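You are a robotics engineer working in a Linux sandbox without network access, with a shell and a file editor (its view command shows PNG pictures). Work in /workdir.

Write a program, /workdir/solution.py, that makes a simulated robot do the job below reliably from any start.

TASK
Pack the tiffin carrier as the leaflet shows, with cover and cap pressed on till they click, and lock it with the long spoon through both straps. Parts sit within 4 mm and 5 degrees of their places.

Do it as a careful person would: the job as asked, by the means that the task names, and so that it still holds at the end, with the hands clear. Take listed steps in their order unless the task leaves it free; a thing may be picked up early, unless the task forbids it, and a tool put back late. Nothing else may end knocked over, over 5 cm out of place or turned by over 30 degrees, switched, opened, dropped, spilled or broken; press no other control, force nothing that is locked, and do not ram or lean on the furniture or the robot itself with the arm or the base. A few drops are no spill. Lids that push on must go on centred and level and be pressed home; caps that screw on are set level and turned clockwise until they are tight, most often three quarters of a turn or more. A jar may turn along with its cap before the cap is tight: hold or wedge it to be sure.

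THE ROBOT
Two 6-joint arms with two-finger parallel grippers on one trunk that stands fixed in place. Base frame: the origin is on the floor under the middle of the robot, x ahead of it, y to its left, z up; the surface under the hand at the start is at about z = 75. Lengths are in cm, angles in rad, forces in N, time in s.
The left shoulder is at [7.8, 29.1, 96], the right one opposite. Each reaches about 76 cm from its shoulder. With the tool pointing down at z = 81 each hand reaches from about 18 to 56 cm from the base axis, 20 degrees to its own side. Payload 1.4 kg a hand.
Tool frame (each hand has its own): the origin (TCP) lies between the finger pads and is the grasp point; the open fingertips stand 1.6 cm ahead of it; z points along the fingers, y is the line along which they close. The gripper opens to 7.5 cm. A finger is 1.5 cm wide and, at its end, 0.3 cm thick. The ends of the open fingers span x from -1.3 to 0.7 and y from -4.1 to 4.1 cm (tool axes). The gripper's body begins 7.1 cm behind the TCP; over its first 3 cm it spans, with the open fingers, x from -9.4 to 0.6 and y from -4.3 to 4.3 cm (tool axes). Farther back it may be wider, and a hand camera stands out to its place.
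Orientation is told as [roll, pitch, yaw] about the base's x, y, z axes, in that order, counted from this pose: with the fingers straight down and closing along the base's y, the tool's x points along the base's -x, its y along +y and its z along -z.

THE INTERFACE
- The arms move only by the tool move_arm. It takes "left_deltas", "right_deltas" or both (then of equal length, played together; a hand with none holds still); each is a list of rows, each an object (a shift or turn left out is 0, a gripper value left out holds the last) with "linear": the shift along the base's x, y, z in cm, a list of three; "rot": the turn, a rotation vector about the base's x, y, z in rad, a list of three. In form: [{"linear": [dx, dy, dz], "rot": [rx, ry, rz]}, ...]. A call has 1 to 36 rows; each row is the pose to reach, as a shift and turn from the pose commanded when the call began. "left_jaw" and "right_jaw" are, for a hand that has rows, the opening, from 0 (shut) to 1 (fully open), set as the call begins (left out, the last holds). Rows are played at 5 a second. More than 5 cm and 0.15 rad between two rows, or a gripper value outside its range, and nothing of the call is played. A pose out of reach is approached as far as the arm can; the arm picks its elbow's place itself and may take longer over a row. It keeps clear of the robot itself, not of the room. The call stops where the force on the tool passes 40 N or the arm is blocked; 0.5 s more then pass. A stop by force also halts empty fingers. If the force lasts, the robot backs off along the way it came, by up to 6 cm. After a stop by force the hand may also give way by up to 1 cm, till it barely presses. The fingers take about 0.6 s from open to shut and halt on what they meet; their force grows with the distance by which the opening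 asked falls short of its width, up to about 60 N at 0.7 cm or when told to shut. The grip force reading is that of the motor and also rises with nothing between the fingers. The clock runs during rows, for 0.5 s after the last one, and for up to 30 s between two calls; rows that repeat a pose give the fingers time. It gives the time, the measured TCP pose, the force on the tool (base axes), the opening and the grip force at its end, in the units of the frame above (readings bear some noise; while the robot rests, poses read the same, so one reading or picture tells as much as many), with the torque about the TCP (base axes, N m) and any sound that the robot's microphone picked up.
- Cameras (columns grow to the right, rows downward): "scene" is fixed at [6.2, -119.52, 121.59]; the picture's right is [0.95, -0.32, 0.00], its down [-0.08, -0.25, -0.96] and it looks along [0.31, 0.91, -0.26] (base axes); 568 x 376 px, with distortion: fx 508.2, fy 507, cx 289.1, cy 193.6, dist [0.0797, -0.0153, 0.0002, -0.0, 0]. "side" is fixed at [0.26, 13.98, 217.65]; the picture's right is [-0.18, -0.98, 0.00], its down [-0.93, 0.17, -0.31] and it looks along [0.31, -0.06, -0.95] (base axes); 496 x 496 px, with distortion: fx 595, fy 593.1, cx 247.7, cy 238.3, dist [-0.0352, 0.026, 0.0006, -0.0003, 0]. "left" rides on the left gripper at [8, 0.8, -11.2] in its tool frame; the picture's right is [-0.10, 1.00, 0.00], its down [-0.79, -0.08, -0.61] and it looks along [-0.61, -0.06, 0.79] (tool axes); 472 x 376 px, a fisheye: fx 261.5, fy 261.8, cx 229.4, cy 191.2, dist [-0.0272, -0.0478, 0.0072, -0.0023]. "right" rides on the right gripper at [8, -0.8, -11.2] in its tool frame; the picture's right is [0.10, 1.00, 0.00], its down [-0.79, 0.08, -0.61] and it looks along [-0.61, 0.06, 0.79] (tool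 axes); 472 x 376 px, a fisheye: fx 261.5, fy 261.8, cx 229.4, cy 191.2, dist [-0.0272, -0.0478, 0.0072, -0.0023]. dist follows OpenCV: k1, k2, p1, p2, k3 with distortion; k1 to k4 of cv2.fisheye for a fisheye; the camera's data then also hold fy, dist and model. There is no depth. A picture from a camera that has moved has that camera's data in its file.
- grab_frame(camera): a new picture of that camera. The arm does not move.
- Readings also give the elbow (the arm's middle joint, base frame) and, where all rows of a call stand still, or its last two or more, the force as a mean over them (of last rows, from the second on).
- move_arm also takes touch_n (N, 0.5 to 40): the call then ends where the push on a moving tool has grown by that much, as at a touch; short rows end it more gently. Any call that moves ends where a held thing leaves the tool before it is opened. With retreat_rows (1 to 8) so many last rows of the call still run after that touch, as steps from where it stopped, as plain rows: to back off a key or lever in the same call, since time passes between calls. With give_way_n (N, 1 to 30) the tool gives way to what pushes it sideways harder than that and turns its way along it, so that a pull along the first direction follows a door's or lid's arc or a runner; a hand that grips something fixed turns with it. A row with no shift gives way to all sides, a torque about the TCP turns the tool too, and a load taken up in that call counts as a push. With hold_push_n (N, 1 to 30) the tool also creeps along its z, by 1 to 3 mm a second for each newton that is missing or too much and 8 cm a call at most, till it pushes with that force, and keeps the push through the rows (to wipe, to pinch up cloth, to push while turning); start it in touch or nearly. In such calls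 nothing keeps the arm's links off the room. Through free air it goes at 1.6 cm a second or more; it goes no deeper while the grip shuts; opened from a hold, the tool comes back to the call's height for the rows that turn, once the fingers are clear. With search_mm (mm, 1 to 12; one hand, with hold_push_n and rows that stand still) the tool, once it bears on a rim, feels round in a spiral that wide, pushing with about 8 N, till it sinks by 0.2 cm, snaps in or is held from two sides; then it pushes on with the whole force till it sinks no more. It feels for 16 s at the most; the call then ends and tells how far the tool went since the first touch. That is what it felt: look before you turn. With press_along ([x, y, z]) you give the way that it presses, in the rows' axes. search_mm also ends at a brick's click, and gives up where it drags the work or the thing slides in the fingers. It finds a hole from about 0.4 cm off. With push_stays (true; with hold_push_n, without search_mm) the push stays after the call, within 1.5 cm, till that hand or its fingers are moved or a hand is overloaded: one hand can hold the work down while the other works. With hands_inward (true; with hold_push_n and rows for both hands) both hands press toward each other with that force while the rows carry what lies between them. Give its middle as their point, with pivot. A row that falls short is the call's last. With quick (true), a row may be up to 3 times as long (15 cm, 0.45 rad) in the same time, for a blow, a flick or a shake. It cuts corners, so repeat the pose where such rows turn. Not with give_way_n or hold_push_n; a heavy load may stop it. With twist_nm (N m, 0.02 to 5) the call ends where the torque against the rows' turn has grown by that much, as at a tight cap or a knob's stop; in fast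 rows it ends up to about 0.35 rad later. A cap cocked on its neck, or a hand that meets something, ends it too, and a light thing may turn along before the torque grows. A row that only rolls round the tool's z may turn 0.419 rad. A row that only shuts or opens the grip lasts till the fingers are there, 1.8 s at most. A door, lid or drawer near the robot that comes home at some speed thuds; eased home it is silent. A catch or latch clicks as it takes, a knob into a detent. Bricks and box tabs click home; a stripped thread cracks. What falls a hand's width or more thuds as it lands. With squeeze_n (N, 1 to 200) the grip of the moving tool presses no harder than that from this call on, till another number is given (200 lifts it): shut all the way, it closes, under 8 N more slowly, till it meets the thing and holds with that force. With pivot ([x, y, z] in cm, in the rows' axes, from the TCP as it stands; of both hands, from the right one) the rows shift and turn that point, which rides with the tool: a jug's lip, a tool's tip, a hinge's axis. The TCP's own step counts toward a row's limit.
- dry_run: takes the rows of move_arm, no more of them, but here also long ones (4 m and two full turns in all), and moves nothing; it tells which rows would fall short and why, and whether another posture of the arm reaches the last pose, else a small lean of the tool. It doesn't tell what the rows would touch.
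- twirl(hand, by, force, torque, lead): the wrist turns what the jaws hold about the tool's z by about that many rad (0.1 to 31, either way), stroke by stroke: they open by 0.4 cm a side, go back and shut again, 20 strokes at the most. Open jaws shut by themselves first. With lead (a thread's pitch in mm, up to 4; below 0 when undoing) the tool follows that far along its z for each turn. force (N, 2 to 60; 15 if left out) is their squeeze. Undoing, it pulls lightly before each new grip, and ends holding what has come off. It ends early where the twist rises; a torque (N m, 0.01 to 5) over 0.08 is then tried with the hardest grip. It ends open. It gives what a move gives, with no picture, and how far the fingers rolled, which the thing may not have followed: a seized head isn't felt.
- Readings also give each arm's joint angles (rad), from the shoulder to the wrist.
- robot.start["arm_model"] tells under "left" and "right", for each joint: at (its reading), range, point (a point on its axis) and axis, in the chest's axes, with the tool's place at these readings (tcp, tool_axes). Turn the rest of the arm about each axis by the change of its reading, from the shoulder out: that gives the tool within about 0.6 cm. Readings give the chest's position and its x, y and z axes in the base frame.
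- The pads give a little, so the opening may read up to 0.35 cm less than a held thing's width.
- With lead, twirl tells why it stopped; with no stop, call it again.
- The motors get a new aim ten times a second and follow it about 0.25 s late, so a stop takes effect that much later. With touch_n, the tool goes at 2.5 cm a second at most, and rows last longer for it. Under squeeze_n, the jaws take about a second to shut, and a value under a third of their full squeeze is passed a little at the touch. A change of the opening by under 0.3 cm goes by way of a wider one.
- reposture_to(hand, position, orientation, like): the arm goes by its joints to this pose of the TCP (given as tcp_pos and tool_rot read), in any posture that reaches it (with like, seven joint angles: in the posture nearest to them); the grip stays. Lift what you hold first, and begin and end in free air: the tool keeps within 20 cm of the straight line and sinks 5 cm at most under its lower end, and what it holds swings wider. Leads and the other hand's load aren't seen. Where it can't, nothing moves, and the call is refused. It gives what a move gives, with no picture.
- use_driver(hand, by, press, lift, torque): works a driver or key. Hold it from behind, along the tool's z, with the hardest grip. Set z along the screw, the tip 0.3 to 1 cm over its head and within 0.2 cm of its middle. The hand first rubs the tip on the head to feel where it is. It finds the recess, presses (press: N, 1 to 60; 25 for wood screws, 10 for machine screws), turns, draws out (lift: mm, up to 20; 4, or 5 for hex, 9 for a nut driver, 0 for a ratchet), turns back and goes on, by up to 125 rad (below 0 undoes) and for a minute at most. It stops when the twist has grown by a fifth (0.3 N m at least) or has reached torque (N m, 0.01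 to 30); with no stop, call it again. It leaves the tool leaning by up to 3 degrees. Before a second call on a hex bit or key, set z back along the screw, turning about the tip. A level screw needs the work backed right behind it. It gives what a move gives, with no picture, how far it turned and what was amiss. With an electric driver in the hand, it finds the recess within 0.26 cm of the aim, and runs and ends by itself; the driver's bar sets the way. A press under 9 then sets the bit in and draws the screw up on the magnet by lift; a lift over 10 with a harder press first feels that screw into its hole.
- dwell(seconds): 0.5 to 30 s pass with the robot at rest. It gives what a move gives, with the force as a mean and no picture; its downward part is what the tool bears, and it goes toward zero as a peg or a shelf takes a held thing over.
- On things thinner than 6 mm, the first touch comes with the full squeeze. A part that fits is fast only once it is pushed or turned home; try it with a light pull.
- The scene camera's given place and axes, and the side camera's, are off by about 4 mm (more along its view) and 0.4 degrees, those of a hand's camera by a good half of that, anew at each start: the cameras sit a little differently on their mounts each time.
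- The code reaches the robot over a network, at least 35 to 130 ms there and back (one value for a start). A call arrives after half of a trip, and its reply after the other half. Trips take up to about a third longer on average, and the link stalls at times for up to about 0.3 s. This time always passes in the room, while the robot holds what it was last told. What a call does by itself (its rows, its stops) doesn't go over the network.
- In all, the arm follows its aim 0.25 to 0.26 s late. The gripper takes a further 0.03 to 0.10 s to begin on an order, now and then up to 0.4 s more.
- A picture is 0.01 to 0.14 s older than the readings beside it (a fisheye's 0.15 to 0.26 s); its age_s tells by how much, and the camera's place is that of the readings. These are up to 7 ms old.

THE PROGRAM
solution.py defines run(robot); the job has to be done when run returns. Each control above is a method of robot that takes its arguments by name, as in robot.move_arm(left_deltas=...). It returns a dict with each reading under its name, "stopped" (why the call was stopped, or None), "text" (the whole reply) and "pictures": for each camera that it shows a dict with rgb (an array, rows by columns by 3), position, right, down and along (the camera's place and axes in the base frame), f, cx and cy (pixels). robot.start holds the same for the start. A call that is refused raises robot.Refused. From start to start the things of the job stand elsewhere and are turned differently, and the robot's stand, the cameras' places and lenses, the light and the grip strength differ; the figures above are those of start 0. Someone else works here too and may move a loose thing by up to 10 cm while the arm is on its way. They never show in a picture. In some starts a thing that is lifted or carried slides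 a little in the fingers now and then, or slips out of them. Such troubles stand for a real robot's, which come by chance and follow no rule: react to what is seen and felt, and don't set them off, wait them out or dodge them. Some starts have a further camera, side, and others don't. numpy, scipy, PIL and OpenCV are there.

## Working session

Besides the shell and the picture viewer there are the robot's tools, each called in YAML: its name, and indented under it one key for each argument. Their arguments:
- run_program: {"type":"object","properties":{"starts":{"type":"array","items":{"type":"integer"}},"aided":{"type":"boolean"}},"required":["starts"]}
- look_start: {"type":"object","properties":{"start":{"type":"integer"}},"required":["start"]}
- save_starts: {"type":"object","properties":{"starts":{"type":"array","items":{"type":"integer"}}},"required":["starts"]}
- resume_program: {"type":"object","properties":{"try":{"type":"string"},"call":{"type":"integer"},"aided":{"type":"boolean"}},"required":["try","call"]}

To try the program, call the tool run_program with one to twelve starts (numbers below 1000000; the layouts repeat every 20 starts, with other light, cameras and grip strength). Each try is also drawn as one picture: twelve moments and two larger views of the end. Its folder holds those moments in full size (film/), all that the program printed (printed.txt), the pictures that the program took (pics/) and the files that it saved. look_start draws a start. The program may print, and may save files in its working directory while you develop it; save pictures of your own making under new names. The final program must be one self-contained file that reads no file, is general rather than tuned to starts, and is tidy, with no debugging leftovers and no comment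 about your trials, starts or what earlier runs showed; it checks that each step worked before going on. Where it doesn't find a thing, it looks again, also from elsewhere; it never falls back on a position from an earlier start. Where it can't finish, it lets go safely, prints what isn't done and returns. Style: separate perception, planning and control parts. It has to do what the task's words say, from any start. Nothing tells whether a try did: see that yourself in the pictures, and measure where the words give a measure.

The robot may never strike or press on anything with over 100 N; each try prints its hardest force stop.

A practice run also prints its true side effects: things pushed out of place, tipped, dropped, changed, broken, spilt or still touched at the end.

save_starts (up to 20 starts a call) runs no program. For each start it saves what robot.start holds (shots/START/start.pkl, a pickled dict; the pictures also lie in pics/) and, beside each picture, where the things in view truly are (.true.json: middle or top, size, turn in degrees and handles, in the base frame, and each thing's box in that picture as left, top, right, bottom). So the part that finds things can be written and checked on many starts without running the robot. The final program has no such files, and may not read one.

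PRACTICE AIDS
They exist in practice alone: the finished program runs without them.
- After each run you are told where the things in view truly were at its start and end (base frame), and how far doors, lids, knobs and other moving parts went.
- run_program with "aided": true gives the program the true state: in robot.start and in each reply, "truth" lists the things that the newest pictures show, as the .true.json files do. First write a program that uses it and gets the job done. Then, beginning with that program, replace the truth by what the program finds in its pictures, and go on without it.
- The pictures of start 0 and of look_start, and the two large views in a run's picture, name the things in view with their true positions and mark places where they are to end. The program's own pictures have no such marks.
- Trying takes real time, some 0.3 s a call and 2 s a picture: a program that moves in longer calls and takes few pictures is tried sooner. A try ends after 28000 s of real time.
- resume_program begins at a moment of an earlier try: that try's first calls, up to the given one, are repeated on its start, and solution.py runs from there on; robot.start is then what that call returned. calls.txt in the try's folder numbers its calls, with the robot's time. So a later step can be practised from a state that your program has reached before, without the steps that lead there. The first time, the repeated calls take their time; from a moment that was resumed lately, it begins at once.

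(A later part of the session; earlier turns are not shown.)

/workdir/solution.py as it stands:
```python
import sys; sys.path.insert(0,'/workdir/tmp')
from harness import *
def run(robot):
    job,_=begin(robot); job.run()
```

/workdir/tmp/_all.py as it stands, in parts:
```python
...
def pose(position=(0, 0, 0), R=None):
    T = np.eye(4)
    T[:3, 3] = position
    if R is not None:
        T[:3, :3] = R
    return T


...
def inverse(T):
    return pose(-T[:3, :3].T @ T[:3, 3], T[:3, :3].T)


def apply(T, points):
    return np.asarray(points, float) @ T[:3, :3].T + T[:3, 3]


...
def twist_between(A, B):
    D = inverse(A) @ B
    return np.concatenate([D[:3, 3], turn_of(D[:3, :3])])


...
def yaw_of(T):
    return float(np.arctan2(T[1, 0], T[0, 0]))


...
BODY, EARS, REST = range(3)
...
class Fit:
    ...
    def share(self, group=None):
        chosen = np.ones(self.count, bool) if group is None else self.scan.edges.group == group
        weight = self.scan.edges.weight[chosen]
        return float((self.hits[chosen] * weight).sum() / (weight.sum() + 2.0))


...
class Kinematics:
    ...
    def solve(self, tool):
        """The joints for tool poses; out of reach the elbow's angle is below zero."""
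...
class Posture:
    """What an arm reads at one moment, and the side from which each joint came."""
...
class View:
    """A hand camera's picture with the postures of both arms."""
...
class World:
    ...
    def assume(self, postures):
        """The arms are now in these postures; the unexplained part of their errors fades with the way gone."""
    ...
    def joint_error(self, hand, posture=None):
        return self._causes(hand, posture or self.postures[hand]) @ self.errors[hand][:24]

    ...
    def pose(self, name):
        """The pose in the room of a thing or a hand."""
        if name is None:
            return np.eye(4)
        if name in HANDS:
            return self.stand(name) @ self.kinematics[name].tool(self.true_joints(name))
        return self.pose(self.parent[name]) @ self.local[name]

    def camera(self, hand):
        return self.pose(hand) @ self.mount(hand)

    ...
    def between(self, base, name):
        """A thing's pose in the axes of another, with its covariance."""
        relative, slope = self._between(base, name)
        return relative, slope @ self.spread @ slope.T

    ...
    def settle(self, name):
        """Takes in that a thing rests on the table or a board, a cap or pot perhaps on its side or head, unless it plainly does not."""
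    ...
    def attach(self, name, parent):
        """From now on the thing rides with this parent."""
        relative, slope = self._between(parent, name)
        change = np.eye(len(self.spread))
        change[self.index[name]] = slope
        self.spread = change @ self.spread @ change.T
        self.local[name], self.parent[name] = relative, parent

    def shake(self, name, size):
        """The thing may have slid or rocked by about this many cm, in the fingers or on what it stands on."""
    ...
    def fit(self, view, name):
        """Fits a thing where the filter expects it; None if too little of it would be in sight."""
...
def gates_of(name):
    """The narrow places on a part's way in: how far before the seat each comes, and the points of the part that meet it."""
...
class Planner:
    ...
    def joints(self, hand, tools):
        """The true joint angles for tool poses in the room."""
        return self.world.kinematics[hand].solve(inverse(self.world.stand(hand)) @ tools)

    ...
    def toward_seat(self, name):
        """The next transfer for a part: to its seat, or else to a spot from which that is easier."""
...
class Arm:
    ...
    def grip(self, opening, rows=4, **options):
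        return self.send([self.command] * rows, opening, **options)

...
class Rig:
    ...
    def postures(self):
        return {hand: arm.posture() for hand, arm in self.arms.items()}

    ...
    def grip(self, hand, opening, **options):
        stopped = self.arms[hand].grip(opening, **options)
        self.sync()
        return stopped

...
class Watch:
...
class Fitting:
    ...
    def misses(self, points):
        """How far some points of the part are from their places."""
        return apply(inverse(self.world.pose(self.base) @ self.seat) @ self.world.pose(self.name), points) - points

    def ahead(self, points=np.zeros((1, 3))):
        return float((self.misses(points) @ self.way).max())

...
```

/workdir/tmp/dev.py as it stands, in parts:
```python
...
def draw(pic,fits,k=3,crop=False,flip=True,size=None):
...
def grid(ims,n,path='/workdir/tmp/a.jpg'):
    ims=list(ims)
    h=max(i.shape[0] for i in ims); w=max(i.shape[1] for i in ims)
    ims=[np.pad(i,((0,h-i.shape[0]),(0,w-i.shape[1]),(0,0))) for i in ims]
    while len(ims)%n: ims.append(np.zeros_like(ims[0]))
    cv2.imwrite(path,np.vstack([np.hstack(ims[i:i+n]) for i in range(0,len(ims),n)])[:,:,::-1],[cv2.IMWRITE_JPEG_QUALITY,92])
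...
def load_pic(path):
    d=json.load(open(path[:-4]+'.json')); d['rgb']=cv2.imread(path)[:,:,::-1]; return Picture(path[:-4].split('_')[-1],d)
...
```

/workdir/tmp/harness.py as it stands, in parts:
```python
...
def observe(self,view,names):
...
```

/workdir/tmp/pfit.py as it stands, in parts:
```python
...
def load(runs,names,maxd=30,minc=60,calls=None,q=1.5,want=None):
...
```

```bash
cd /workdir; cp tmp/solution_051.py solution.py; sed -n '/== pick dal/,/== seated dal/p' runs/052_start97/calls.log | cut -c1-150 | head -70; cat tmp/gates2.py | head -40
```

```text
== pick dal left 1.8 final
23 move r 31  [23.84, -45.78, 102.89] [-0.1, 1.2, 0.0] 7.5  
25 move l 20 {'left_jaw': 0.30666666666666664} [30.31, 30.72, 97.7] [1.1, 0.1, 0.6] 2.29  
26 move l 20 {'left_jaw': 0.30666666666666664} [35.1, 19.57, 86.14] [-0.5, 0.6, -0.3] 2.29  
27 look l  dal 0.88/269/2 board1 0.92/52/2 board2 0.93/59/5 cap 0.96/75/1 rice 0.89/225/2 bread 0.55/21/0 cover 0.94/90/1 pot 0.91/92/1 frame 0.89/245
28 move l 12  [34.73, 19.67, 82.67] [0.2, 0.9, 1.2] 2.29  
29 look l  dal 0.87/232/2 board1 0.94/37/2 board2 0.86/60/3 cap 0.96/74/1 rice 0.84/206/0 bread 0.74/29/1 cover 0.91/46/0 pot 0.68/26/0 frame 0.86/208
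30 move l 11  [34.74, 19.75, 81.21] [1.1, -0.3, 1.2] 2.29  
31 move l 11  [34.73, 19.89, 80.22] [-1.3, -0.9, -0.5] 2.29  
   sunk [ 0.08  0.08  0.01 -0.    0.01  0.  ]
32 move l 4 {'left_jaw': 0.0} [34.82, 19.87, 80.24] [0.5, -0.8, 3.5] 0.34  
33 move l 15  [34.85, 19.81, 82.74] [0.2, -0.8, -2.9] 0.34  
34 look l  dal 0.84/214/8 board1 0.94/37/1 board2 0.91/53/3 cap 0.96/74/1 rice 0.82/208/3 bread 0.70/29/1 cover 0.78/22/0 frame 0.86/222/2 spoon 0.91/
   held [ 0.45  0.08  0.01 -0.    0.03  0.08]
[ck 34]
36 move l 25  [40.96, 11.75, 93.58] [-0.1, 0.6, -3.1] 0.34  
37 move l 25  [47.12, 1.03, 96.3] [-2.0, 2.0, -3.6] 0.34  
38 look l  dal 0.89/215/1 frame 0.91/105/4 board1 0.92/52/4 lid 0.88/196/1 rice 0.88/264/7
       dal [-0.17  0.02 16.42 -1.1   0.66  1.61] sd [0.07 0.07 0.07 0.61 0.59 0.73] 
39 move l 9  [47.2, 1.55, 94.28] [-0.5, 0.0, -2.4] 0.34  
40 look l  dal 0.83/213/0 frame 0.93/128/5 board1 0.91/47/1 lid 0.91/188/1 rice 0.90/263/2
       dal [ 0.11  0.03 14.3   0.49 -0.65  0.45] sd [0.06 0.05 0.05 0.47 0.45 0.55] 
41 move l 11  [47.17, 1.6, 92.59] [0.1, -0.5, -1.8] 0.34  
42 look l  dal 0.88/208/1 frame 0.93/123/3 board1 0.82/41/0 lid 0.89/186/0 rice 0.90/262/1
       dal [ 0.12  0.05 12.6   0.23 -0.74  0.24] sd [0.05 0.04 0.04 0.4  0.38 0.46] 
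43 move l 6  [47.09, 1.73, 92.26] [0.0, 0.3, -1.7] 0.34  
44 move l 6  [47.09, 1.49, 92.36] [0.7, -0.8, -2.3] 0.34  
45 look l  dal 0.89/207/0 frame 0.92/118/3 board1 0.91/39/1 lid 0.89/186/1 rice 0.90/262/0
       dal [-0.05  0.11 12.28  0.38  0.02 -0.33] sd [0.04 0.04 0.04 0.36 0.34 0.4 ] 
46 move l 6  [47.24, 1.58, 92.44] [-0.6, 0.8, -3.5] 0.34  
47 move l 6  [47.14, 1.56, 92.43] [-0.4, -0.4, -2.3] 0.34  
48 look l  dal 0.87/207/0 frame 0.91/118/1 board1 0.86/40/0 lid 0.88/186/1 rice 0.90/262/0
       dal [-0.    0.04 12.35  0.55  0.08  0.3 ] sd [0.04 0.04 0.04 0.33 0.31 0.36] 
49 move l 12  [47.21, 1.54, 91.45] [0.9, -0.5, -0.8] 0.34  
50 look l  dal 0.88/187/0 frame 0.92/109/1 board1 0.87/37/0 lid 0.89/184/1 rice 0.89/261/0
       dal [-0.09 -0.1  11.46 -0.74  0.41  0.03] sd [0.06 0.05 0.04 0.55 0.55 0.67] 
51 move l 11  [47.25, 1.35, 89.21] [0.8, 0.5, -2.1] 0.34  
52 look l  dal 0.88/107/0 frame 0.88/148/6 board1 0.87/32/0 lid 0.93/164/1 cap 0.92/27/0 rice 0.91/263/1
       dal [-0.25 -0.2   9.31 -1.47  1.17 -1.95] sd [0.07 0.05 0.04 0.59 0.6  0.78] 
53 move l 12  [47.12, 1.2, 86.39] [0.4, 0.1, -1.8] 0.34  
54 look l  dal 0.86/125/0 frame 0.91/154/8 board1 0.81/30/2 lid 0.88/130/1 cap 0.94/36/0 rice 0.91/241/1
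       dal [-0.1  -0.2   6.49 -1.46 -0.29 -1.89] sd [0.06 0.05 0.04 0.6  0.61 0.8 ] 
55 move l 13  [47.11, 1.1, 83.67] [1.1, 0.9, -1.3] 0.34  
56 look l  dal 0.88/125/1 frame 0.88/176/8 board1 0.72/20/0 lid 0.65/68/0 cap 0.94/44/1 rice 0.96/189/1
       dal [-0.03 -0.06  3.76 -1.07  0.01 -2.49] sd [0.05 0.04 0.04 0.61 0.63 0.8 ] 
57 move l 13  [47.11, 1.04, 80.67] [0.6, 0.8, -1.8] 0.34  
58 look l  dal 0.77/126/1 frame 0.88/165/3 lid 0.73/52/0 cap 0.95/49/0 rice 0.93/111/1
       dal [ 0.03 -0.06  0.72 -0.87  0.04 -2.33] sd [0.06 0.04 0.04 0.62 0.65 0.83] 
59 move l 10  [46.95, 1.05, 79.85] [0.2, 1.2, 2.0] 0.34  
60 look l  dal 0.79/139/0 frame 0.88/149/8 lid 0.73/54/0 cap 0.95/49/0 rice 0.90/100/1
       dal [ 0.2   0.03 -0.06 -0.16 -0.57 -1.98] sd [0.06 0.04 0.04 0.62 0.65 0.8 ] 
61 move l 4 {'squeeze_n': 200, 'left_jaw': 0.17866666666666667} [46.96, 1.0, 79.84] [-0.8, -0.3, 0.3] 1.34  
62 look l  dal 0.78/142/3 frame 0.87/147/2 lid 0.78/51/1 cap 0.95/48/0 rice 0.89/80/1
63 move l 18  [46.92, 0.96, 88.17] [-0.5, -0.1, -1.0] 1.34  
64 move l 18  [46.9, 0.85, 96.06] [-0.3, 0.2, -1.1] 1.34  
65 look l  dal 0.95/72/2 frame 0.90/156/7 board1 0.94/76/4 lid 0.91/196/1 rice 0.88/265/2 spoon 0.88/72/2
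== seated dal [0.14 0.07 0.37] 0.005 [0.  0.1 0.4]
from dev import *
import collections
rows=collections.defaultdict(list); counts=collections.defaultdict(list)
for f in sorted(sum([glob.glob(f'/workdir/runs/{p}_*/calls.log') for p in sys.argv[1:]],[])):
    seq=collections.defaultdict(list)
    for l in open(f):
        m=re.match(r'\s+(\w+) \[([^\]]*)\] sd',l)
        if m and m.group(1) in SEATS and m.group(1)!='spoon': seq[m.group(1)].append(np.array(m.group(2).split(),float))
    for n,s in seq.items():
        g=gates_of(n)[0][0]; k=0
        for a,b in zip(s,s[1:]):
            if g+0.1<a[2]<g+1.1 and b[2]<g+0.08 and b[2]<a[2]-0.15:
                ok=b[2]<g-0.35; k+=1; rows[n].append((*a,*b,ok,k))
                if ok: counts[n].append(k); k=0
for n in rows:
    R=np.array(rows[n]); print(n,'tries',np.bincount(counts[n])[1:])
    if n in EARED: pre,post=np.abs(R[:,0]),np.abs(R[:,6])
    else: pre,post=np.hypot(R[:,0],R[:,1]),np.hypot(R[:,6],R[:,7])
    for nm,v in (('pre',pre),('post',post)):
        print('   ',nm,' '.join('%.2f:%d/%d'%(lo,R[(v>=lo)&(v<hi),12].sum(),((v>=lo)&(v<hi)).sum()) for lo,hi in zip((0,.04,.08,.12,.16,.22,.3),(.04,.08,.12,.16,.22,.3,9))))
    first=R[R[:,13]==1]; print('    first drift sd',(first[:,6:8]-first[:,:2]).std(0),'ok post sd',R[R[:,12]==1][:,6:8].std(0))
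```

```bash
cd /workdir; cat src/d_fit.py; cat tmp/dev.py
```

```text
# ======================================================================================
# Perception 2: pictures, and fitting a shape's edges to a picture.
# ======================================================================================

def colour_levels(rgb):
    """How much each pixel is of each named colour; axis -1 follows ANY, DARK, ORANGE and so on."""
    log = np.log(np.maximum(rgb, 0) + 12.0)
    r, g, b = log[..., 0], log[..., 1], log[..., 2]
    return np.stack([0 * r, -(r + g) / 2, r - 0.6 * g - 0.4 * b, g - r, b - r, r - g, 1.6 * g - 0.6 * r - b, r - b], -1)


class Picture:
    """A picture of a hand's fisheye camera."""

    def __init__(self, camera, data):
        self.camera = camera
        self.raw = np.asarray(data['rgb'], np.float32)
        self.rgb = cv2.GaussianBlur(self.raw, (0, 0), 0.55)
        self.smooth = cv2.GaussianBlur(self.raw, (0, 0), 1.0)
        self.focal = np.array([data['f'], data.get('fy', data['f'])], float)
        self.centre = np.array([data['cx'], data['cy']], float)
        self.dist = np.append(np.asarray(data.get('dist', []), float), np.zeros(4))
        u, _, v = np.linalg.svd(np.array([data['right'], data['down'], data['along']], float).T)
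        self.given = pose(data['position'], u @ v)
        grain = np.linalg.norm(self.rgb[:, 2:] - self.rgb[:, :-2], axis=-1)[self.rgb[:, 1:-1].min(-1) > 40]
        self.noise = max(0.4, 0.3 * float(np.percentile(grain, 35))) if grain.size else 1.0
        self.white = self._white()

    def _white(self):
        """The log colour of the pale things in view; the gripper's grey body, at the bottom, tells the colour cast."""
        body = np.log(self.raw[-76:-4, 190:270].mean((0, 1)) + 12)
        cast = 0.85 * (body - body.mean())
        logs = np.log(self.rgb[:230:3, ::3].reshape(-1, 3) + 12)
        pale = (np.ptp(logs - cast, axis=1) < 0.28) & (logs.mean(1) > np.log(102)) & (logs.max(1) < np.log(262))
        return np.median(logs[pale], 0) if pale.sum() > 200 else cast + np.float32(np.log(165))

    def project(self, points):
        k, r = self.dist, np.hypot(points[..., 0], points[..., 1]) + 1e-9
        angle = np.minimum(np.arctan2(r, points[..., 2]), 1.25)
        t = angle * angle
        scale = angle * (1 + t * (k[0] + t * (k[1] + t * (k[2] + t * k[3])))) / r
        return points[..., :2] * scale[..., None] * self.focal + self.centre

    def holds(self, pixels, margin=4):
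        height, width = self.rgb.shape[:2]
        inside = (pixels > margin).all(-1) & (pixels[..., 0] < width - 1 - margin) & (pixels[..., 1] < height - 1 - margin)
        return inside & (np.linalg.norm((pixels - self.centre) / self.focal, axis=-1) < 0.915 - margin / self.focal[0])

    def sample(self, pixels, image=None):
        image = self.rgb if image is None else image
        flat = np.ascontiguousarray(pixels.reshape(pixels.shape[0], -1, 2), np.float32)
        values = cv2.remap(image, flat, None, cv2.INTER_CUBIC, borderMode=cv2.BORDER_REPLICATE)
        return values.reshape(pixels.shape[:-1] + image.shape[2:])

    def resemblance(self, patch, rgb):
        """How like a patch some of its colours are; a red or blue at the top of the scale may be stronger than it shows."""
        r, g, b = np.moveaxis(np.log(np.maximum(rgb, 0) + 12) - self.white, -1, 0)
        cut = (rgb > 248) & (rgb[..., 1:2] < 248)
        r = np.where(cut[..., 0], np.maximum(r, g + patch.mean[0]), r)
        b = np.where(cut[..., 2], np.maximum(b, g - patch.mean[1]), b)
        return patch.likeness(np.stack([r - g, g - b, np.max([r, g, b], 0)], -1))

    def likeness(self, shape, relative, hidden=None):
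        """How well the colours agree with the shape's, in its least agreeing patch that is in sight."""
        eye, likeness = inverse(relative)[:3, 3], 1.0
        for patch in shape.patches:
            at = apply(relative, patch.points)
            pixels = self.project(at)
            seen = patch.facing(eye) & self.holds(pixels) & ~shape.hides(patch.points, eye)
            if hidden is not None:
                seen &= ~hidden(at)
            if seen.sum() >= 6:
                likeness = min(likeness, float(self.resemblance(patch, self.sample(pixels[seen][None])).mean()))
        return likeness


class Scan:
    """The edges that a picture shows across each edge point of a shape, within some pixels (coarser ones close by)."""
    STEP, KEPT, CLUTTER, FINEST = 0.5, 5, 0.12, 17.0

    def __init__(self, picture, edges, relative, reach):
        at = apply(relative, edges.points)
        pixels = picture.project(at)
        slope = np.stack([(picture.project(at + 0.01 * axis) - pixels) / 0.01 for axis in relative[:3, :3].T], -1)
        tangent = np.einsum('nij,nj->ni', slope, edges.along)
        scale = np.linalg.norm(slope, axis=(1, 2)) / np.sqrt(2)
        usable = picture.holds(pixels) & (np.linalg.norm(tangent, axis=1) > 0.22 * scale)
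        self.edges, self.pixels, slope = edges[usable], pixels[usable], slope[usable]
        self.count = len(self.edges)
        if self.count < 6:
            self.count = 0
            return
        tangent = unit(tangent[usable])
        normal = tangent[:, ::-1] * (1, -1)
        pull = np.einsum('nij,ni->nj', slope, normal)
        side = np.where((pull * self.edges.outward).sum(1) < 0, -1.0, 1.0)[:, None]
        coarse = np.maximum(scale[usable] / self.FINEST, 1)[:, None]
        self.normal, pull = normal * side * coarse, pull * side / coarse
        self.jacobian = np.hstack([pull, np.cross(self.edges.points, pull)])
        self.weight = self.edges.weight * min(1.0, float(np.median(scale[usable])) / 9.0)
        self._find(picture, tangent, reach)

    def _find(self, picture, tangent, reach):
        offsets = np.arange(-reach - 2.5, reach + 2.6, self.STEP)
        lines = self.pixels[:, None] + offsets[None, :, None] * self.normal[:, None]
        profile = sum(picture.sample(lines + t * tangent[:, None]) for t in (-1.3, 0, 1.3)) / 3
        size = np.linalg.norm(profile[:, 5:-3] - profile[:, 3:-5], axis=-1)
        levels = np.take_along_axis(colour_levels(profile), self.edges.colour[:, None, None], -1)[..., 0]
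        drop = levels[:, 1:-7] - levels[:, 7:-1]
        fitting = np.where(self.edges.colour[:, None] == ANY, 1.0, np.clip(drop / 0.12, 0, 1))
        left, middle, right = size[:, :-2], size[:, 1:-1], size[:, 2:]
        ratio = (middle / (2.2 * picture.noise)) ** 3
        contrast = middle / (profile[:, 5:-5].mean(-1) + 25)
        strength = ratio / (1 + ratio) * contrast / (contrast + 0.05) * fitting[:, 1:-1]
        strength = np.where((middle >= left) & (middle > right), strength, 0)
        place = offsets[5:-5] + self.STEP * 0.5 * (left - right) / np.minimum(left - 2 * middle + right, -1e-6)
        best = np.argsort(-strength, axis=1)[:, :max(self.KEPT, int(reach * 0.6))]
        self.strength = np.take_along_axis(strength, best, 1)
        self.place = np.where(self.strength > 0, np.take_along_axis(place, best, 1), 99.0)

    def match(self, shifts, width):
        """For shifts (..., points): the support that each found edge gives each point."""
        return self.strength * np.exp(-0.5 * ((shifts[..., None] - self.place) / width) ** 2)

    def score(self, support):
        return (np.log1p(support.sum(-1) / self.CLUTTER) * self.weight).sum(-1)

    def climb(self, twists, mean, stiffness, widths):
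        """Moves each trial twist uphill; returns the twists, their scores and their information."""
        for width in widths:
            support = self.match(twists @ self.jacobian.T, width)
            total = support.sum(-1)
            target = (support * self.place).sum(-1) / (total + 1e-12)
            trust = TRUST * self.weight * total / (total + self.CLUTTER) / width ** 2
            information = (self.jacobian.T * trust[:, None]) @ self.jacobian
            force = (trust * target) @ self.jacobian + stiffness @ mean
            twists = np.linalg.solve(information + stiffness, force[..., None])[..., 0]
        off = twists - mean
        scores = TRUST * self.score(self.match(twists @ self.jacobian.T, widths[-1])) - 0.5 * ((off @ stiffness) * off).sum(1)
        return twists, scores, information

    def promising(self, mean, spread, reach, rng, count):
        """The best of many twists drawn from the prior."""
        draws = rng.standard_normal((2500, 6)) * rng.uniform(0.4, 1.3, (2500, 1))
        twists = mean + draws @ np.linalg.cholesky(spread + 1e-12 * np.eye(6)).T
        grid = np.arange(-reach - 4, reach + 4.1, self.STEP)
        table = np.log1p(self.match(grid[:, None] + np.zeros(self.count), 1.0 + reach / 16).sum(-1) / self.CLUTTER) * self.weight
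        index = np.clip(np.rint((twists @ self.jacobian.T - grid[0]) / self.STEP), 0, len(grid) - 1).astype(int)
        scores = TRUST * table[index, np.arange(self.count)].sum(1) - 0.25 * (draws ** 2).sum(1)
        return np.vstack([mean, twists[np.argsort(-scores)[:count]]])


TRUST = 0.5


class Fit:
    """A shape's pose in a camera's axes, what the picture tells of it, and how well its edges agree."""

    def __init__(self, relative, information, scan, twist, score):
        self.relative, self.information, self.scan, self.score = relative, information, scan, score
        self.hits = np.minimum(scan.match(scan.jacobian @ twist, 0.75).max(-1) / 0.55, 1)
        self.count = scan.count

    def share(self, group=None):
        chosen = np.ones(self.count, bool) if group is None else self.scan.edges.group == group
        weight = self.scan.edges.weight[chosen]
        return float((self.hits[chosen] * weight).sum() / (weight.sum() + 2.0))


def fit_shape(picture, shape, expected, spread, hidden=None):
    """Finds the shape near its expected pose; spread is the covariance of a twist of that pose."""
    def scan_at(relative, reach):
        edges = shape.edges(inverse(relative)[:3, 3])
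        if hidden is not None:
            edges = edges[~hidden(apply(relative, edges.points))]
        return Scan(picture, edges, relative, reach)

    stiffness = np.linalg.inv(spread + 1e-10 * np.eye(6))
    scan = scan_at(expected, 3)
    if not scan.count:
        return None
    sway = np.sqrt(((scan.jacobian @ spread) * scan.jacobian).sum(1))
    reach = int(np.clip(2.8 * np.percentile(sway, 85) + 2, 3, 26))
    rng = np.random.default_rng(0)
    relative = expected
    for reach, count in ([(reach, 24), (6, 8)] if reach > 8 else [(reach, 12)]) + [(3, 0)]:
        scan = scan_at(relative, reach)
        if not scan.count:
            return None
        mean = twist_between(relative, expected)
        if count == 0:
            trials, widths = np.zeros((1, 6)), (0.8, 0.6, 0.5, 0.5, 0.5)
        elif relative is expected:
            trials, widths = scan.promising(mean, spread, reach, rng, count), (2.2, 1.8, 1.4, 1.1, 0.9, 0.7, 0.7)[reach < 6:]
        else:
            near = np.linalg.inv(stiffness + scan.jacobian.T @ scan.jacobian / (scan.count * 1.5))
            trials, widths = scan.promising(np.zeros(6), near, reach, rng, count), (1.4, 1.1, 0.9, 0.7, 0.7)
        twists, scores, information = scan.climb(trials, mean, stiffness, widths)
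        best = int(np.argmax(scores))
        relative = twisted(relative, twists[best])
    return Fit(relative, information[best], scan, twists[best], float(scores[best]))
import sys,glob,pickle,json,time,os
_src=''.join(open(f).read() for f in sorted(glob.glob('/workdir/src/*.py')))
open('/workdir/tmp/_all.py','w').write(_src)
exec(compile(_src,'/workdir/tmp/_all.py','exec'))
np.set_printoptions(precision=2,suppress=True,linewidth=170)
NAMES={'carrier frame':'frame','dal tin':'dal','rice tin':'rice','bread tin':'bread','carrier lid':'lid','dal cover':'cover','pot cap':'cap','pickle pot':'pot','locking spoon':'spoon','first tiffin board':'board1','second tiffin board':'board2'}
def true_poses(things):
    out={}
    for t in things:
        n=NAMES.get(t['name'])
        if n is None: continue
        c=np.array(t['centre'],float)
        if n.startswith('board'): c[2]=75
        elif n=='spoon': c[2]=76.95
        else: c[2]-=t['size'][2]/2
        out[n]=(upright(c,np.radians(t['yaw'])),t.get('tilt',0))
    return out
def truth_of(start):
    th=[]
    for f in glob.glob(f'/workdir/shots/{start%20}/pics/*.true.json'): th+=json.load(open(f))['things']
    d=true_poses(th)
    if start%20==9: d['board1']=(upright([50.8,11,75],-np.pi/2),0)
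    return d
def draw(pic,fits,k=3,crop=False,flip=True,size=None):
    im=cv2.resize(np.clip(pic.raw*1.15,0,255).astype(np.uint8),None,fx=k,fy=k,interpolation=cv2.INTER_CUBIC); A=[]
    for f in fits:
        if f is None: continue
        px=pic.project(apply(f.relative,f.scan.edges.points)); A.append(px)
        for p,h in zip(px,f.hits):
            cv2.circle(im,tuple(int(v) for v in np.rint(((p+.5)*k-.5)*8)),8 if k<5 else 10,(0,255,0) if h>0.5 else (255,0,0),-1,cv2.LINE_AA,3)
    if crop and A:
        A=np.vstack(A); c=(A.min(0)+A.max(0))/2; h=(A.max(0)-A.min(0)).max()/2+8
        lo=np.maximum(((c-h)*k).astype(int),0); hi=((c+h)*k).astype(int); im=im[lo[1]:hi[1],lo[0]:hi[0]]
    if size: s=size/max(im.shape[:2]); im=cv2.resize(im,None,fx=s,fy=s,interpolation=cv2.INTER_AREA)
    return im[::-1,::-1].copy() if flip else im
def grid(ims,n,path='/workdir/tmp/a.jpg'):
    ims=list(ims)
    h=max(i.shape[0] for i in ims); w=max(i.shape[1] for i in ims)
    ims=[np.pad(i,((0,h-i.shape[0]),(0,w-i.shape[1]),(0,0))) for i in ims]
    while len(ims)%n: ims.append(np.zeros_like(ims[0]))
    cv2.imwrite(path,np.vstack([np.hstack(ims[i:i+n]) for i in range(0,len(ims),n)])[:,:,::-1],[cv2.IMWRITE_JPEG_QUALITY,92])
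def label(im,t):
    im=np.ascontiguousarray(im); cv2.putText(im,t,(4,16),0,0.5,(0,0,0),3); cv2.putText(im,t,(4,16),0,0.5,(255,255,0),1); return im
def read_tool(r,h): return pose(r[h+'_tcp_pos'],Rotation.from_euler('xyz',r[h+'_tool_rot']).as_matrix()@TOOL_DOWN)
def survey_data(st,run='01[01]'):
    S,log=pickle.load(open(glob.glob(f'/workdir/runs/{run}_start{st}/log.pkl')[0],'rb'))
    K={h:Kinematics(S,h) for h in HANDS}
    mounts={h:inverse(read_tool(S,h))@Picture(h,S['pictures'][h]).given for h in HANDS}
    views=[]
    for h,p,q,side,op,oq in log:
        if os.environ.get('CAST'):
            g=[(1.4,1,0.72),(0.72,1,1.35),(0.85,1.15,0.85),(1.15,0.85,1.2),(1.1,1.1,0.65)][(st+(h=='left')*2)%5]; p=dict(p); p['rgb']=np.clip(p['rgb']*np.array(g),0,255).astype(np.uint8)
        pic=Picture(h,p); o='left' if h=='right' else 'right'
        qq=K[h].solve(pic.given@inverse(mounts[h]))
        v=View(pic,{h:Posture(qq,side,op),o:Posture(oq,np.zeros(6),7.5)}); v.q=q; views.append(v)
    return World(K,mounts,views[0].postures),views
def load_pic(path):
    d=json.load(open(path[:-4]+'.json')); d['rgb']=cv2.imread(path)[:,:,::-1]; return Picture(path[:-4].split('_')[-1],d)
def run_views(run,count=10):
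    """fresh world and survey views of a harness run"""
    import harness
    job,_=pickle.load(open(sorted(glob.glob(f'/workdir/runs/{run}/ck/*.pkl'))[0],'rb')); K,mounts=job.world.kinematics,job.world.mounts
    po={h:Posture(K[h].solve(survey_pose(h,*SURVEY[0])),np.zeros(6),7.5) for h in HANDS}; views=[]
    for f in [f for f in sorted(glob.glob(f'/workdir/runs/{run}/pics/*.png')) if '/000_' not in f][:count]:
        pic=load_pic(f); h=pic.camera; q=K[h].solve(pic.given@inverse(mounts[h]))
        po=dict(po); po[h]=Posture(q,np.sign(q-po[h].joints),7.5); views.append(View(pic,po))
    return World(K,mounts,views[0].postures),views
def pic_path(run,call):
    grabs=[int(l.split()[0]) for l in open(f'/workdir/runs/{run}/calls.txt') if 'grab_frame' in l]
    fs=[f for f in sorted(glob.glob(f'/workdir/runs/{run}/pics/*.png')) if '/000_' not in f]
    return fs[len(fs)-len(grabs)+grabs.index(call)]
def later_views(run,ck,calls):
    """the job at a checkpoint and views of later grab calls"""
    import harness
    job,_=pickle.load(open(f'/workdir/runs/{run}/ck/%03d.pkl'%ck,'rb')); W=job.world; K,mounts=W.kinematics,W.mounts; views=[]
    for n in W.held(): W.lower(n,3.0)
    lines={int(l.split()[0]):l for l in open(f'/workdir/runs/{run}/calls.log') if l.split() and l.split()[0].isdigit() and l.split()[1]=='move'}
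    last={h:W.postures[h].joints for h in HANDS}
    for c in calls:
        pic=load_pic(pic_path(run,c)); h=pic.camera; q=K[h].solve(pic.given@inverse(mounts[h]))
        po={k:Posture(K[k].solve(survey_pose(k,*SURVEY[0])),np.zeros(6),7.5) for k in HANDS}
        op=float(re.findall(r'\] ([\d.]+) ',lines[max(k for k in lines if k<c)])[-1])
        po[h]=Posture(q,np.sign(q-last[h]),op); last[h]=q; views.append(View(pic,po))
    return job,views
def dbg_views(run,ck,calls):
    import harness
    job,_=pickle.load(open(f'/workdir/runs/{run}/ck/%03d.pkl'%ck,'rb')); views=[]
    for n in job.world.held(): job.world.lower(n,3.0)
    for c in calls:
        h,data,fits,poses,C,things,po=pickle.load(open(f'/workdir/runs/{run}/dbg/%03d.pkl'%c,'rb')); v=View(Picture(h,data),po); v.call=c; v.things=things; views.append(v)
    return job,views
```

```bash
cd /workdir/tmp; export OMP_NUM_THREADS=1 OPENBLAS_NUM_THREADS=1; cat > z3.py <<'E'
from dev import *
import harness
harness.Watch.observe=harness._obs
job,ex=pickle.load(open('/workdir/runs/052_start97/ck/034.pkl','rb')); W=job.world; K,mounts=W.kinematics,W.mounts
F=Fitting(job.watch,ex['t']); last=W.postures['left'].joints; ims=[]
W.shake('dal',0.3)
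for n in [44,50,52,55,57,60,63,67,69,71,74,76,78,81,83,85,88,90,96,98,100,105,107,109,112,114,116,123,125,127,131,133,135,138,140,144,146,149]:
    pic=load_pic(glob.glob(f'/workdir/runs/051_start97/pics/{n:03d}_*.png')[0]); q=K['left'].solve(pic.given@inverse(mounts['left']))
    side=np.where(np.abs(q-last)>0.002,np.sign(q-last),W.postures['left'].side); last=q
    po=dict(W.postures); po['left']=Posture(q,side,0.34,0.21); W.assume(po); v=View(pic,po)
    if n>52 and F.ahead()<12.1: W.shake('frame',0.04); W.shake('dal',0.04)
    if n==50: W.shake('dal',0.1)
    a=job.watch.observe(v,['dal','frame'])
    rel,sp=W.between('frame','dal'); print(n,np.round(a,2),twist_between(F.seat,rel)*[1,1,1,100,100,100],F.misses(gates_of('dal')[0][1]).ravel(), 'cam',apply(inverse(W.pose('frame')@F.seat),W.camera('left')[:3,3]))
    if n in (57,71,107): ims.append(draw(pic,[W.fit(v,'dal'),W.fit(v,'frame')],k=5,crop=True,size=800))
grid(ims[:2],2); print(gates_of('dal')[0][0])
E
python z3.py
```

```text
44 [0.87 0.89] [ 21.95  15.44   2.93  -1.4    2.53 121.93] [18.31 20.76  2.78 25.66 10.25  3.08] cam [20.84 30.09 10.05]
50 [0.91 0.89] [-0.14 -0.11 16.28 -0.44  0.3  11.23] [-0.17  0.53 16.26 -0.1  -0.72 16.3 ] cam [12.33  7.47 23.73]
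52 [0.9  0.92] [-0.07 -0.   14.37 -0.25 -0.22 10.46] [-0.11  0.59 14.39 -0.05 -0.58 14.36] cam [12.42  7.46 21.91]
55 [0.93 0.92] [ 0.06 -0.04 12.56  0.53  0.19 11.1 ] [ 0.03  0.56 12.55  0.1  -0.68 12.57] cam [12.55  7.44 20.1 ]
57 [0.93 0.92] [-0.27 -0.67 11.79 -2.53  2.06 10.8 ] [-0.25  0.   11.67 -0.18 -1.2  11.92] cam [12.38  6.96 18.87]
60 [0.91 0.94] [ 0.24  0.12 12.08  0.58 -0.31 10.55] [ 0.2   0.69 12.1   0.26 -0.49 12.06] cam [12.75  7.5  19.69]
63 [0.94 0.93] [ 0.31 -0.01 12.74  0.12 -0.28 10.95] [ 0.27  0.6  12.76  0.34 -0.63 12.73] cam [12.78  7.46 20.31]
67 [0.92 0.92] [ 0.15  0.21 12.46  1.64  0.12 10.81] [ 0.12  0.77 12.46  0.19 -0.44 12.47] cam [12.67  7.55 20.09]
69 [0.91 0.93] [ 0.24  0.1  12.47  1.09 -0.43 10.87] [ 0.2   0.67 12.49  0.26 -0.54 12.44] cam [12.71  7.49 20.13]
71 [0.92 0.9 ] [-0.05 -0.51 11.83 -2.93  0.44 10.67] [-0.08  0.17 11.8  -0.01 -1.03 11.87] cam [12.51  7.1  19.04]
74 [0.91 0.93] [ 0.13  0.14 12.36  0.39 -0.18  9.72] [ 0.1   0.67 12.37  0.15 -0.42 12.34] cam [12.71  7.42 19.88]
76 [0.92 0.91] [-0.01 -0.33 11.88 -1.4   0.95 10.37] [-0.02  0.29 11.82  0.04 -0.87 11.93] cam [12.61  7.17 19.16]
78 [0.93 0.94] [ 0.1   0.24 12.38  0.54 -0.81 10.03] [ 0.05  0.79 12.43  0.1  -0.34 12.33] cam [12.61  7.56 20.02]
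81 [0.9  0.93] [-0.24 -0.28 11.84 -2.6   0.76  9.5 ] [-0.24  0.33 11.79 -0.19 -0.73 11.89] cam [12.44  7.18 19.03]
83 [0.93 0.92] [ 0.23  0.13 12.59  0.04 -0.23  9.14] [ 0.2   0.64 12.6   0.25 -0.38 12.58] cam [12.86  7.37 20.1 ]
85 [0.91 0.89] [-0.   -0.27 11.91 -1.22  0.95  9.16] [-0.    0.28 11.85  0.05 -0.74 11.97] cam [12.7   7.06 19.18]
88 [0.91 0.93] [ 0.05  0.17 12.34  0.14  0.07  8.44] [ 0.03  0.64 12.34  0.07 -0.31 12.34] cam [12.75  7.31 19.82]
90 [0.91 0.93] [ 0.03  0.17 12.78 -0.38  0.14  8.81] [ 0.01  0.67 12.77  0.05 -0.31 12.79] cam [12.7   7.4  20.22]
96 [0.91 0.92] [ 0.04  0.29 12.42  0.4  -0.68  8.45] [ 0.    0.75 12.45  0.04 -0.2  12.38] cam [12.68  7.41 20.02]
98 [0.93 0.92] [ 0.11  0.22 12.41 -0.1  -1.14  8.18] [ 0.05  0.68 12.47  0.09 -0.23 12.35] cam [12.72  7.36 20.04]
100 [0.92 0.91] [-0.07 -0.24 11.86 -1.98  0.27  8.09] [-0.08  0.27 11.84 -0.05 -0.63 11.88] cam [12.65  7.   19.17]
105 [0.91 0.92] [ 0.04 -0.13 15.82 -1.76  0.27  8.23] [ 0.03  0.38 15.8   0.07 -0.54 15.84] cam [12.76  7.12 23.16]
107 [0.92 0.91] [ 0.04 -0.04 12.45 -0.1  -0.31  7.59] [ 0.01  0.38 12.47  0.05 -0.47 12.43] cam [12.76  7.01 19.97]
109 [0.93 0.91] [-0.08 -0.3  11.85 -1.17  0.32  7.62] [-0.09  0.16 11.83 -0.06 -0.7  11.87] cam [12.69  6.83 19.24]
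112 [0.92 0.92] [ 0.08  0.08 12.44 -0.04 -0.44  7.07] [ 0.05  0.47 12.46  0.08 -0.32 12.41] cam [12.84  7.05 19.98]
114 [0.9 0.9] [-0.13 -0.27 11.87 -1.92  0.5   6.76] [-0.14  0.16 11.83 -0.11 -0.59 11.9 ] cam [12.71  6.8  19.15]
116 [0.91 0.94] [ 0.05  0.39 12.33  0.55 -0.34  5.11] [ 0.03  0.66 12.35  0.05  0.09 12.31] cam [12.95  7.07 19.89]
123 [0.92 0.95] [ 0.16  0.11 12.52  0.21 -0.75  5.64] [ 0.13  0.42 12.56  0.15 -0.21 12.48] cam [13.    6.89 20.13]
125 [0.92 0.92] [-0.07 -0.27 11.85 -1.84  0.23  5.59] [-0.07  0.09 11.84 -0.05 -0.53 11.87] cam [12.86  6.62 19.18]
127 [0.91 0.95] [ 0.12  0.3  12.56  0.19 -0.4   4.71] [ 0.1   0.56 12.58  0.11  0.03 12.53] cam [13.05  6.95 20.11]
131 [0.9  0.93] [ 0.17  0.09 12.71 -0.01 -0.37  5.39] [ 0.15  0.4  12.73  0.16 -0.21 12.69] cam [13.06  6.85 20.26]
133 [0.91 0.93] [-0.06 -0.35 11.84 -2.05  0.5   5.38] [-0.05  0.01 11.81 -0.04 -0.6  11.87] cam [12.91  6.51 19.11]
135 [0.93 0.94] [ 0.16  0.14 12.62 -0.06 -0.46  5.26] [ 0.14  0.43 12.65  0.15 -0.16 12.6 ] cam [13.06  6.84 20.15]
138 [0.91 0.93] [-0.13 -0.22 11.88 -1.8   0.84  4.86] [-0.11  0.1  11.83 -0.1  -0.44 11.93] cam [12.89  6.56 19.11]
140 [0.9  0.93] [ 0.17  0.34 12.21  0.15 -0.22  4.52] [ 0.15  0.58 12.22  0.17  0.08 12.19] cam [13.14  6.95 19.71]
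144 [0.9  0.94] [ 0.12  0.02 12.56  0.25  0.03  5.73] [ 0.11  0.33 12.56  0.13 -0.31 12.57] cam [13.03  6.78 20.05]
146 [0.91 0.94] [ 0.21  0.25 12.37  0.94 -0.61  5.09] [ 0.19  0.51 12.41  0.2  -0.06 12.34] cam [13.12  6.89 19.99]
149 [0.89 0.91] [-0.08 -0.36 11.86 -2.17  0.35  4.52] [-0.08 -0.04 11.84 -0.07 -0.55 11.88] cam [12.93  6.41 19.11]
11.99
```

```bash
cd /workdir/tmp; export OMP_NUM_THREADS=1 OPENBLAS_NUM_THREADS=1; ls ../runs/052_start97/ck | head -3; cat > z4.py <<'E'
from dev import *
import harness
harness.Watch.observe=harness._obs
job,ex=pickle.load(open(sorted(glob.glob('/workdir/runs/052_start97/ck/*.pkl'))[0],'rb')); W=job.world; K,mounts=W.kinematics,W.mounts
t=job.planner.toward_seat('dal'); last=W.postures['left'].joints; ims=[]; load=0; op=2.29
print(t.hand,t.grip[:3,3], W.pose('frame')[:3,3],np.degrees(yaw_of(W.pose('frame'))))
def see(n,names):
    global last
    pic=load_pic(glob.glob(f'/workdir/runs/051_start97/pics/{n:03d}_*.png')[0]); q=K['left'].solve(pic.given@inverse(mounts['left']))
    side=np.where(np.abs(q-last)>0.002,np.sign(q-last),W.postures['left'].side); last=q
    po=dict(W.postures); po['left']=Posture(q,side,op,load); W.assume(po); v=View(pic,po)
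    a=job.watch.observe(v,names); f=W.fit(v,'dal')
    return v,a,f
for n in (35,37):
    W.shake('dal',0.08); v,a,f=see(n,['dal']); W.settle('dal'); print(n,a,'yaw',np.degrees(yaw_of(W.pose('dal'))),'ears %.2f'%f.share(EARS),twist_between(W.pose('dal')@t.grip,W.pose('left')))
    ims.append(draw(v.picture,[f],k=5,crop=True,size=600))
q=job.planner.joints('left',W.pose('dal')@t.grip)-W.joint_error('left'); po=dict(W.postures); po['left']=Posture(q,W.postures['left'].side,0.34,0); W.assume(po)
W.attach('dal','left'); W.shake('dal',0.15); load=0.21; op=0.34; F=Fitting(job.watch,t)
for n in [44,50,52,55,57,60,63,67,69,71]:
    if n==50: W.shake('dal',0.08); W.shake('frame',0.04)
    if n in (57,60,71): W.shake('frame',0.04); W.shake('dal',0.04)
    v,a,f=see(n,['dal','frame'][:1+(n>44)])
    rel,sp=W.between('frame','dal'); print(n,np.round(a,2),'ears %.2f'%f.share(EARS),'held',twist_between(inverse(t.grip),W.local['dal']),twist_between(F.seat,rel)*[1,1,1,100,100,100],'frame yaw %.1f'%np.degrees(yaw_of(W.pose('frame'))))
    if n in (44,50,55,71): ims.append(draw(v.picture,[f],k=5,crop=True,size=600))
grid(ims,3)
E
python z4.py
```

```text
021.pkl
034.pkl
065.pkl
left [-0.84  4.61  4.15] [51.41  2.83 75.03] 91.00276506341712
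35 [0.8759385471152356] yaw 151.3592881540754 ears 0.87 [-4.38 -0.17 -4.14  0.   -0.01  0.  ]
37 [0.8751722819316079] yaw 151.28272966091333 ears 0.89 [-1.61 -0.12 -1.73 -0.    0.01 -0.  ]
44 [0.82] ears 0.77 held [0.47 0.1  0.02 0.   0.03 0.06] [ 21.96  15.43   2.92  -1.51   2.34 110.85] frame yaw 90.9
50 [0.87 0.9 ] ears 0.77 held [ 0.44  0.08  0.02 -0.    0.03  0.06] [-0.17 -0.09 16.25 -0.43 -0.05 -0.67] frame yaw 91.1
52 [0.86 0.93] ears 0.77 held [ 0.43  0.07  0.01 -0.    0.04  0.06] [-0.14  0.01 14.35 -0.18 -0.65 -1.62] frame yaw 91.1
55 [0.86 0.92] ears 0.73 held [ 0.43  0.06  0.01 -0.    0.04  0.06] [-0.   -0.03 12.53  0.58 -0.24 -0.87] frame yaw 91.2
57 [0.85 0.92] ears 0.69 held [ 0.45  0.04  0.02 -0.    0.04  0.06] [-0.32 -0.67 11.76 -2.6   1.62 -1.36] frame yaw 91.2
60 [0.85 0.94] ears 0.74 held [ 0.43  0.03  0.02 -0.    0.04  0.06] [ 0.17  0.11 12.05  0.69 -0.63 -1.75] frame yaw 91.2
63 [0.87 0.92] ears 0.70 held [ 0.43  0.04  0.   -0.    0.04  0.06] [ 0.26 -0.02 12.71  0.28 -0.61 -1.3 ] frame yaw 91.3
67 [0.86 0.92] ears 0.74 held [ 0.43  0.05  0.   -0.    0.04  0.05] [ 0.1   0.21 12.43  1.77 -0.06 -1.5 ] frame yaw 91.3
69 [0.86 0.93] ears 0.74 held [ 0.44  0.06  0.01 -0.    0.04  0.06] [ 0.2   0.1  12.44  1.26 -0.61 -1.41] frame yaw 91.3
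71 [0.86 0.9 ] ears 0.71 held [ 0.49  0.01  0.08 -0.01  0.03  0.06] [-0.08 -0.51 11.82 -2.97  0.04 -1.28] frame yaw 91.4
```

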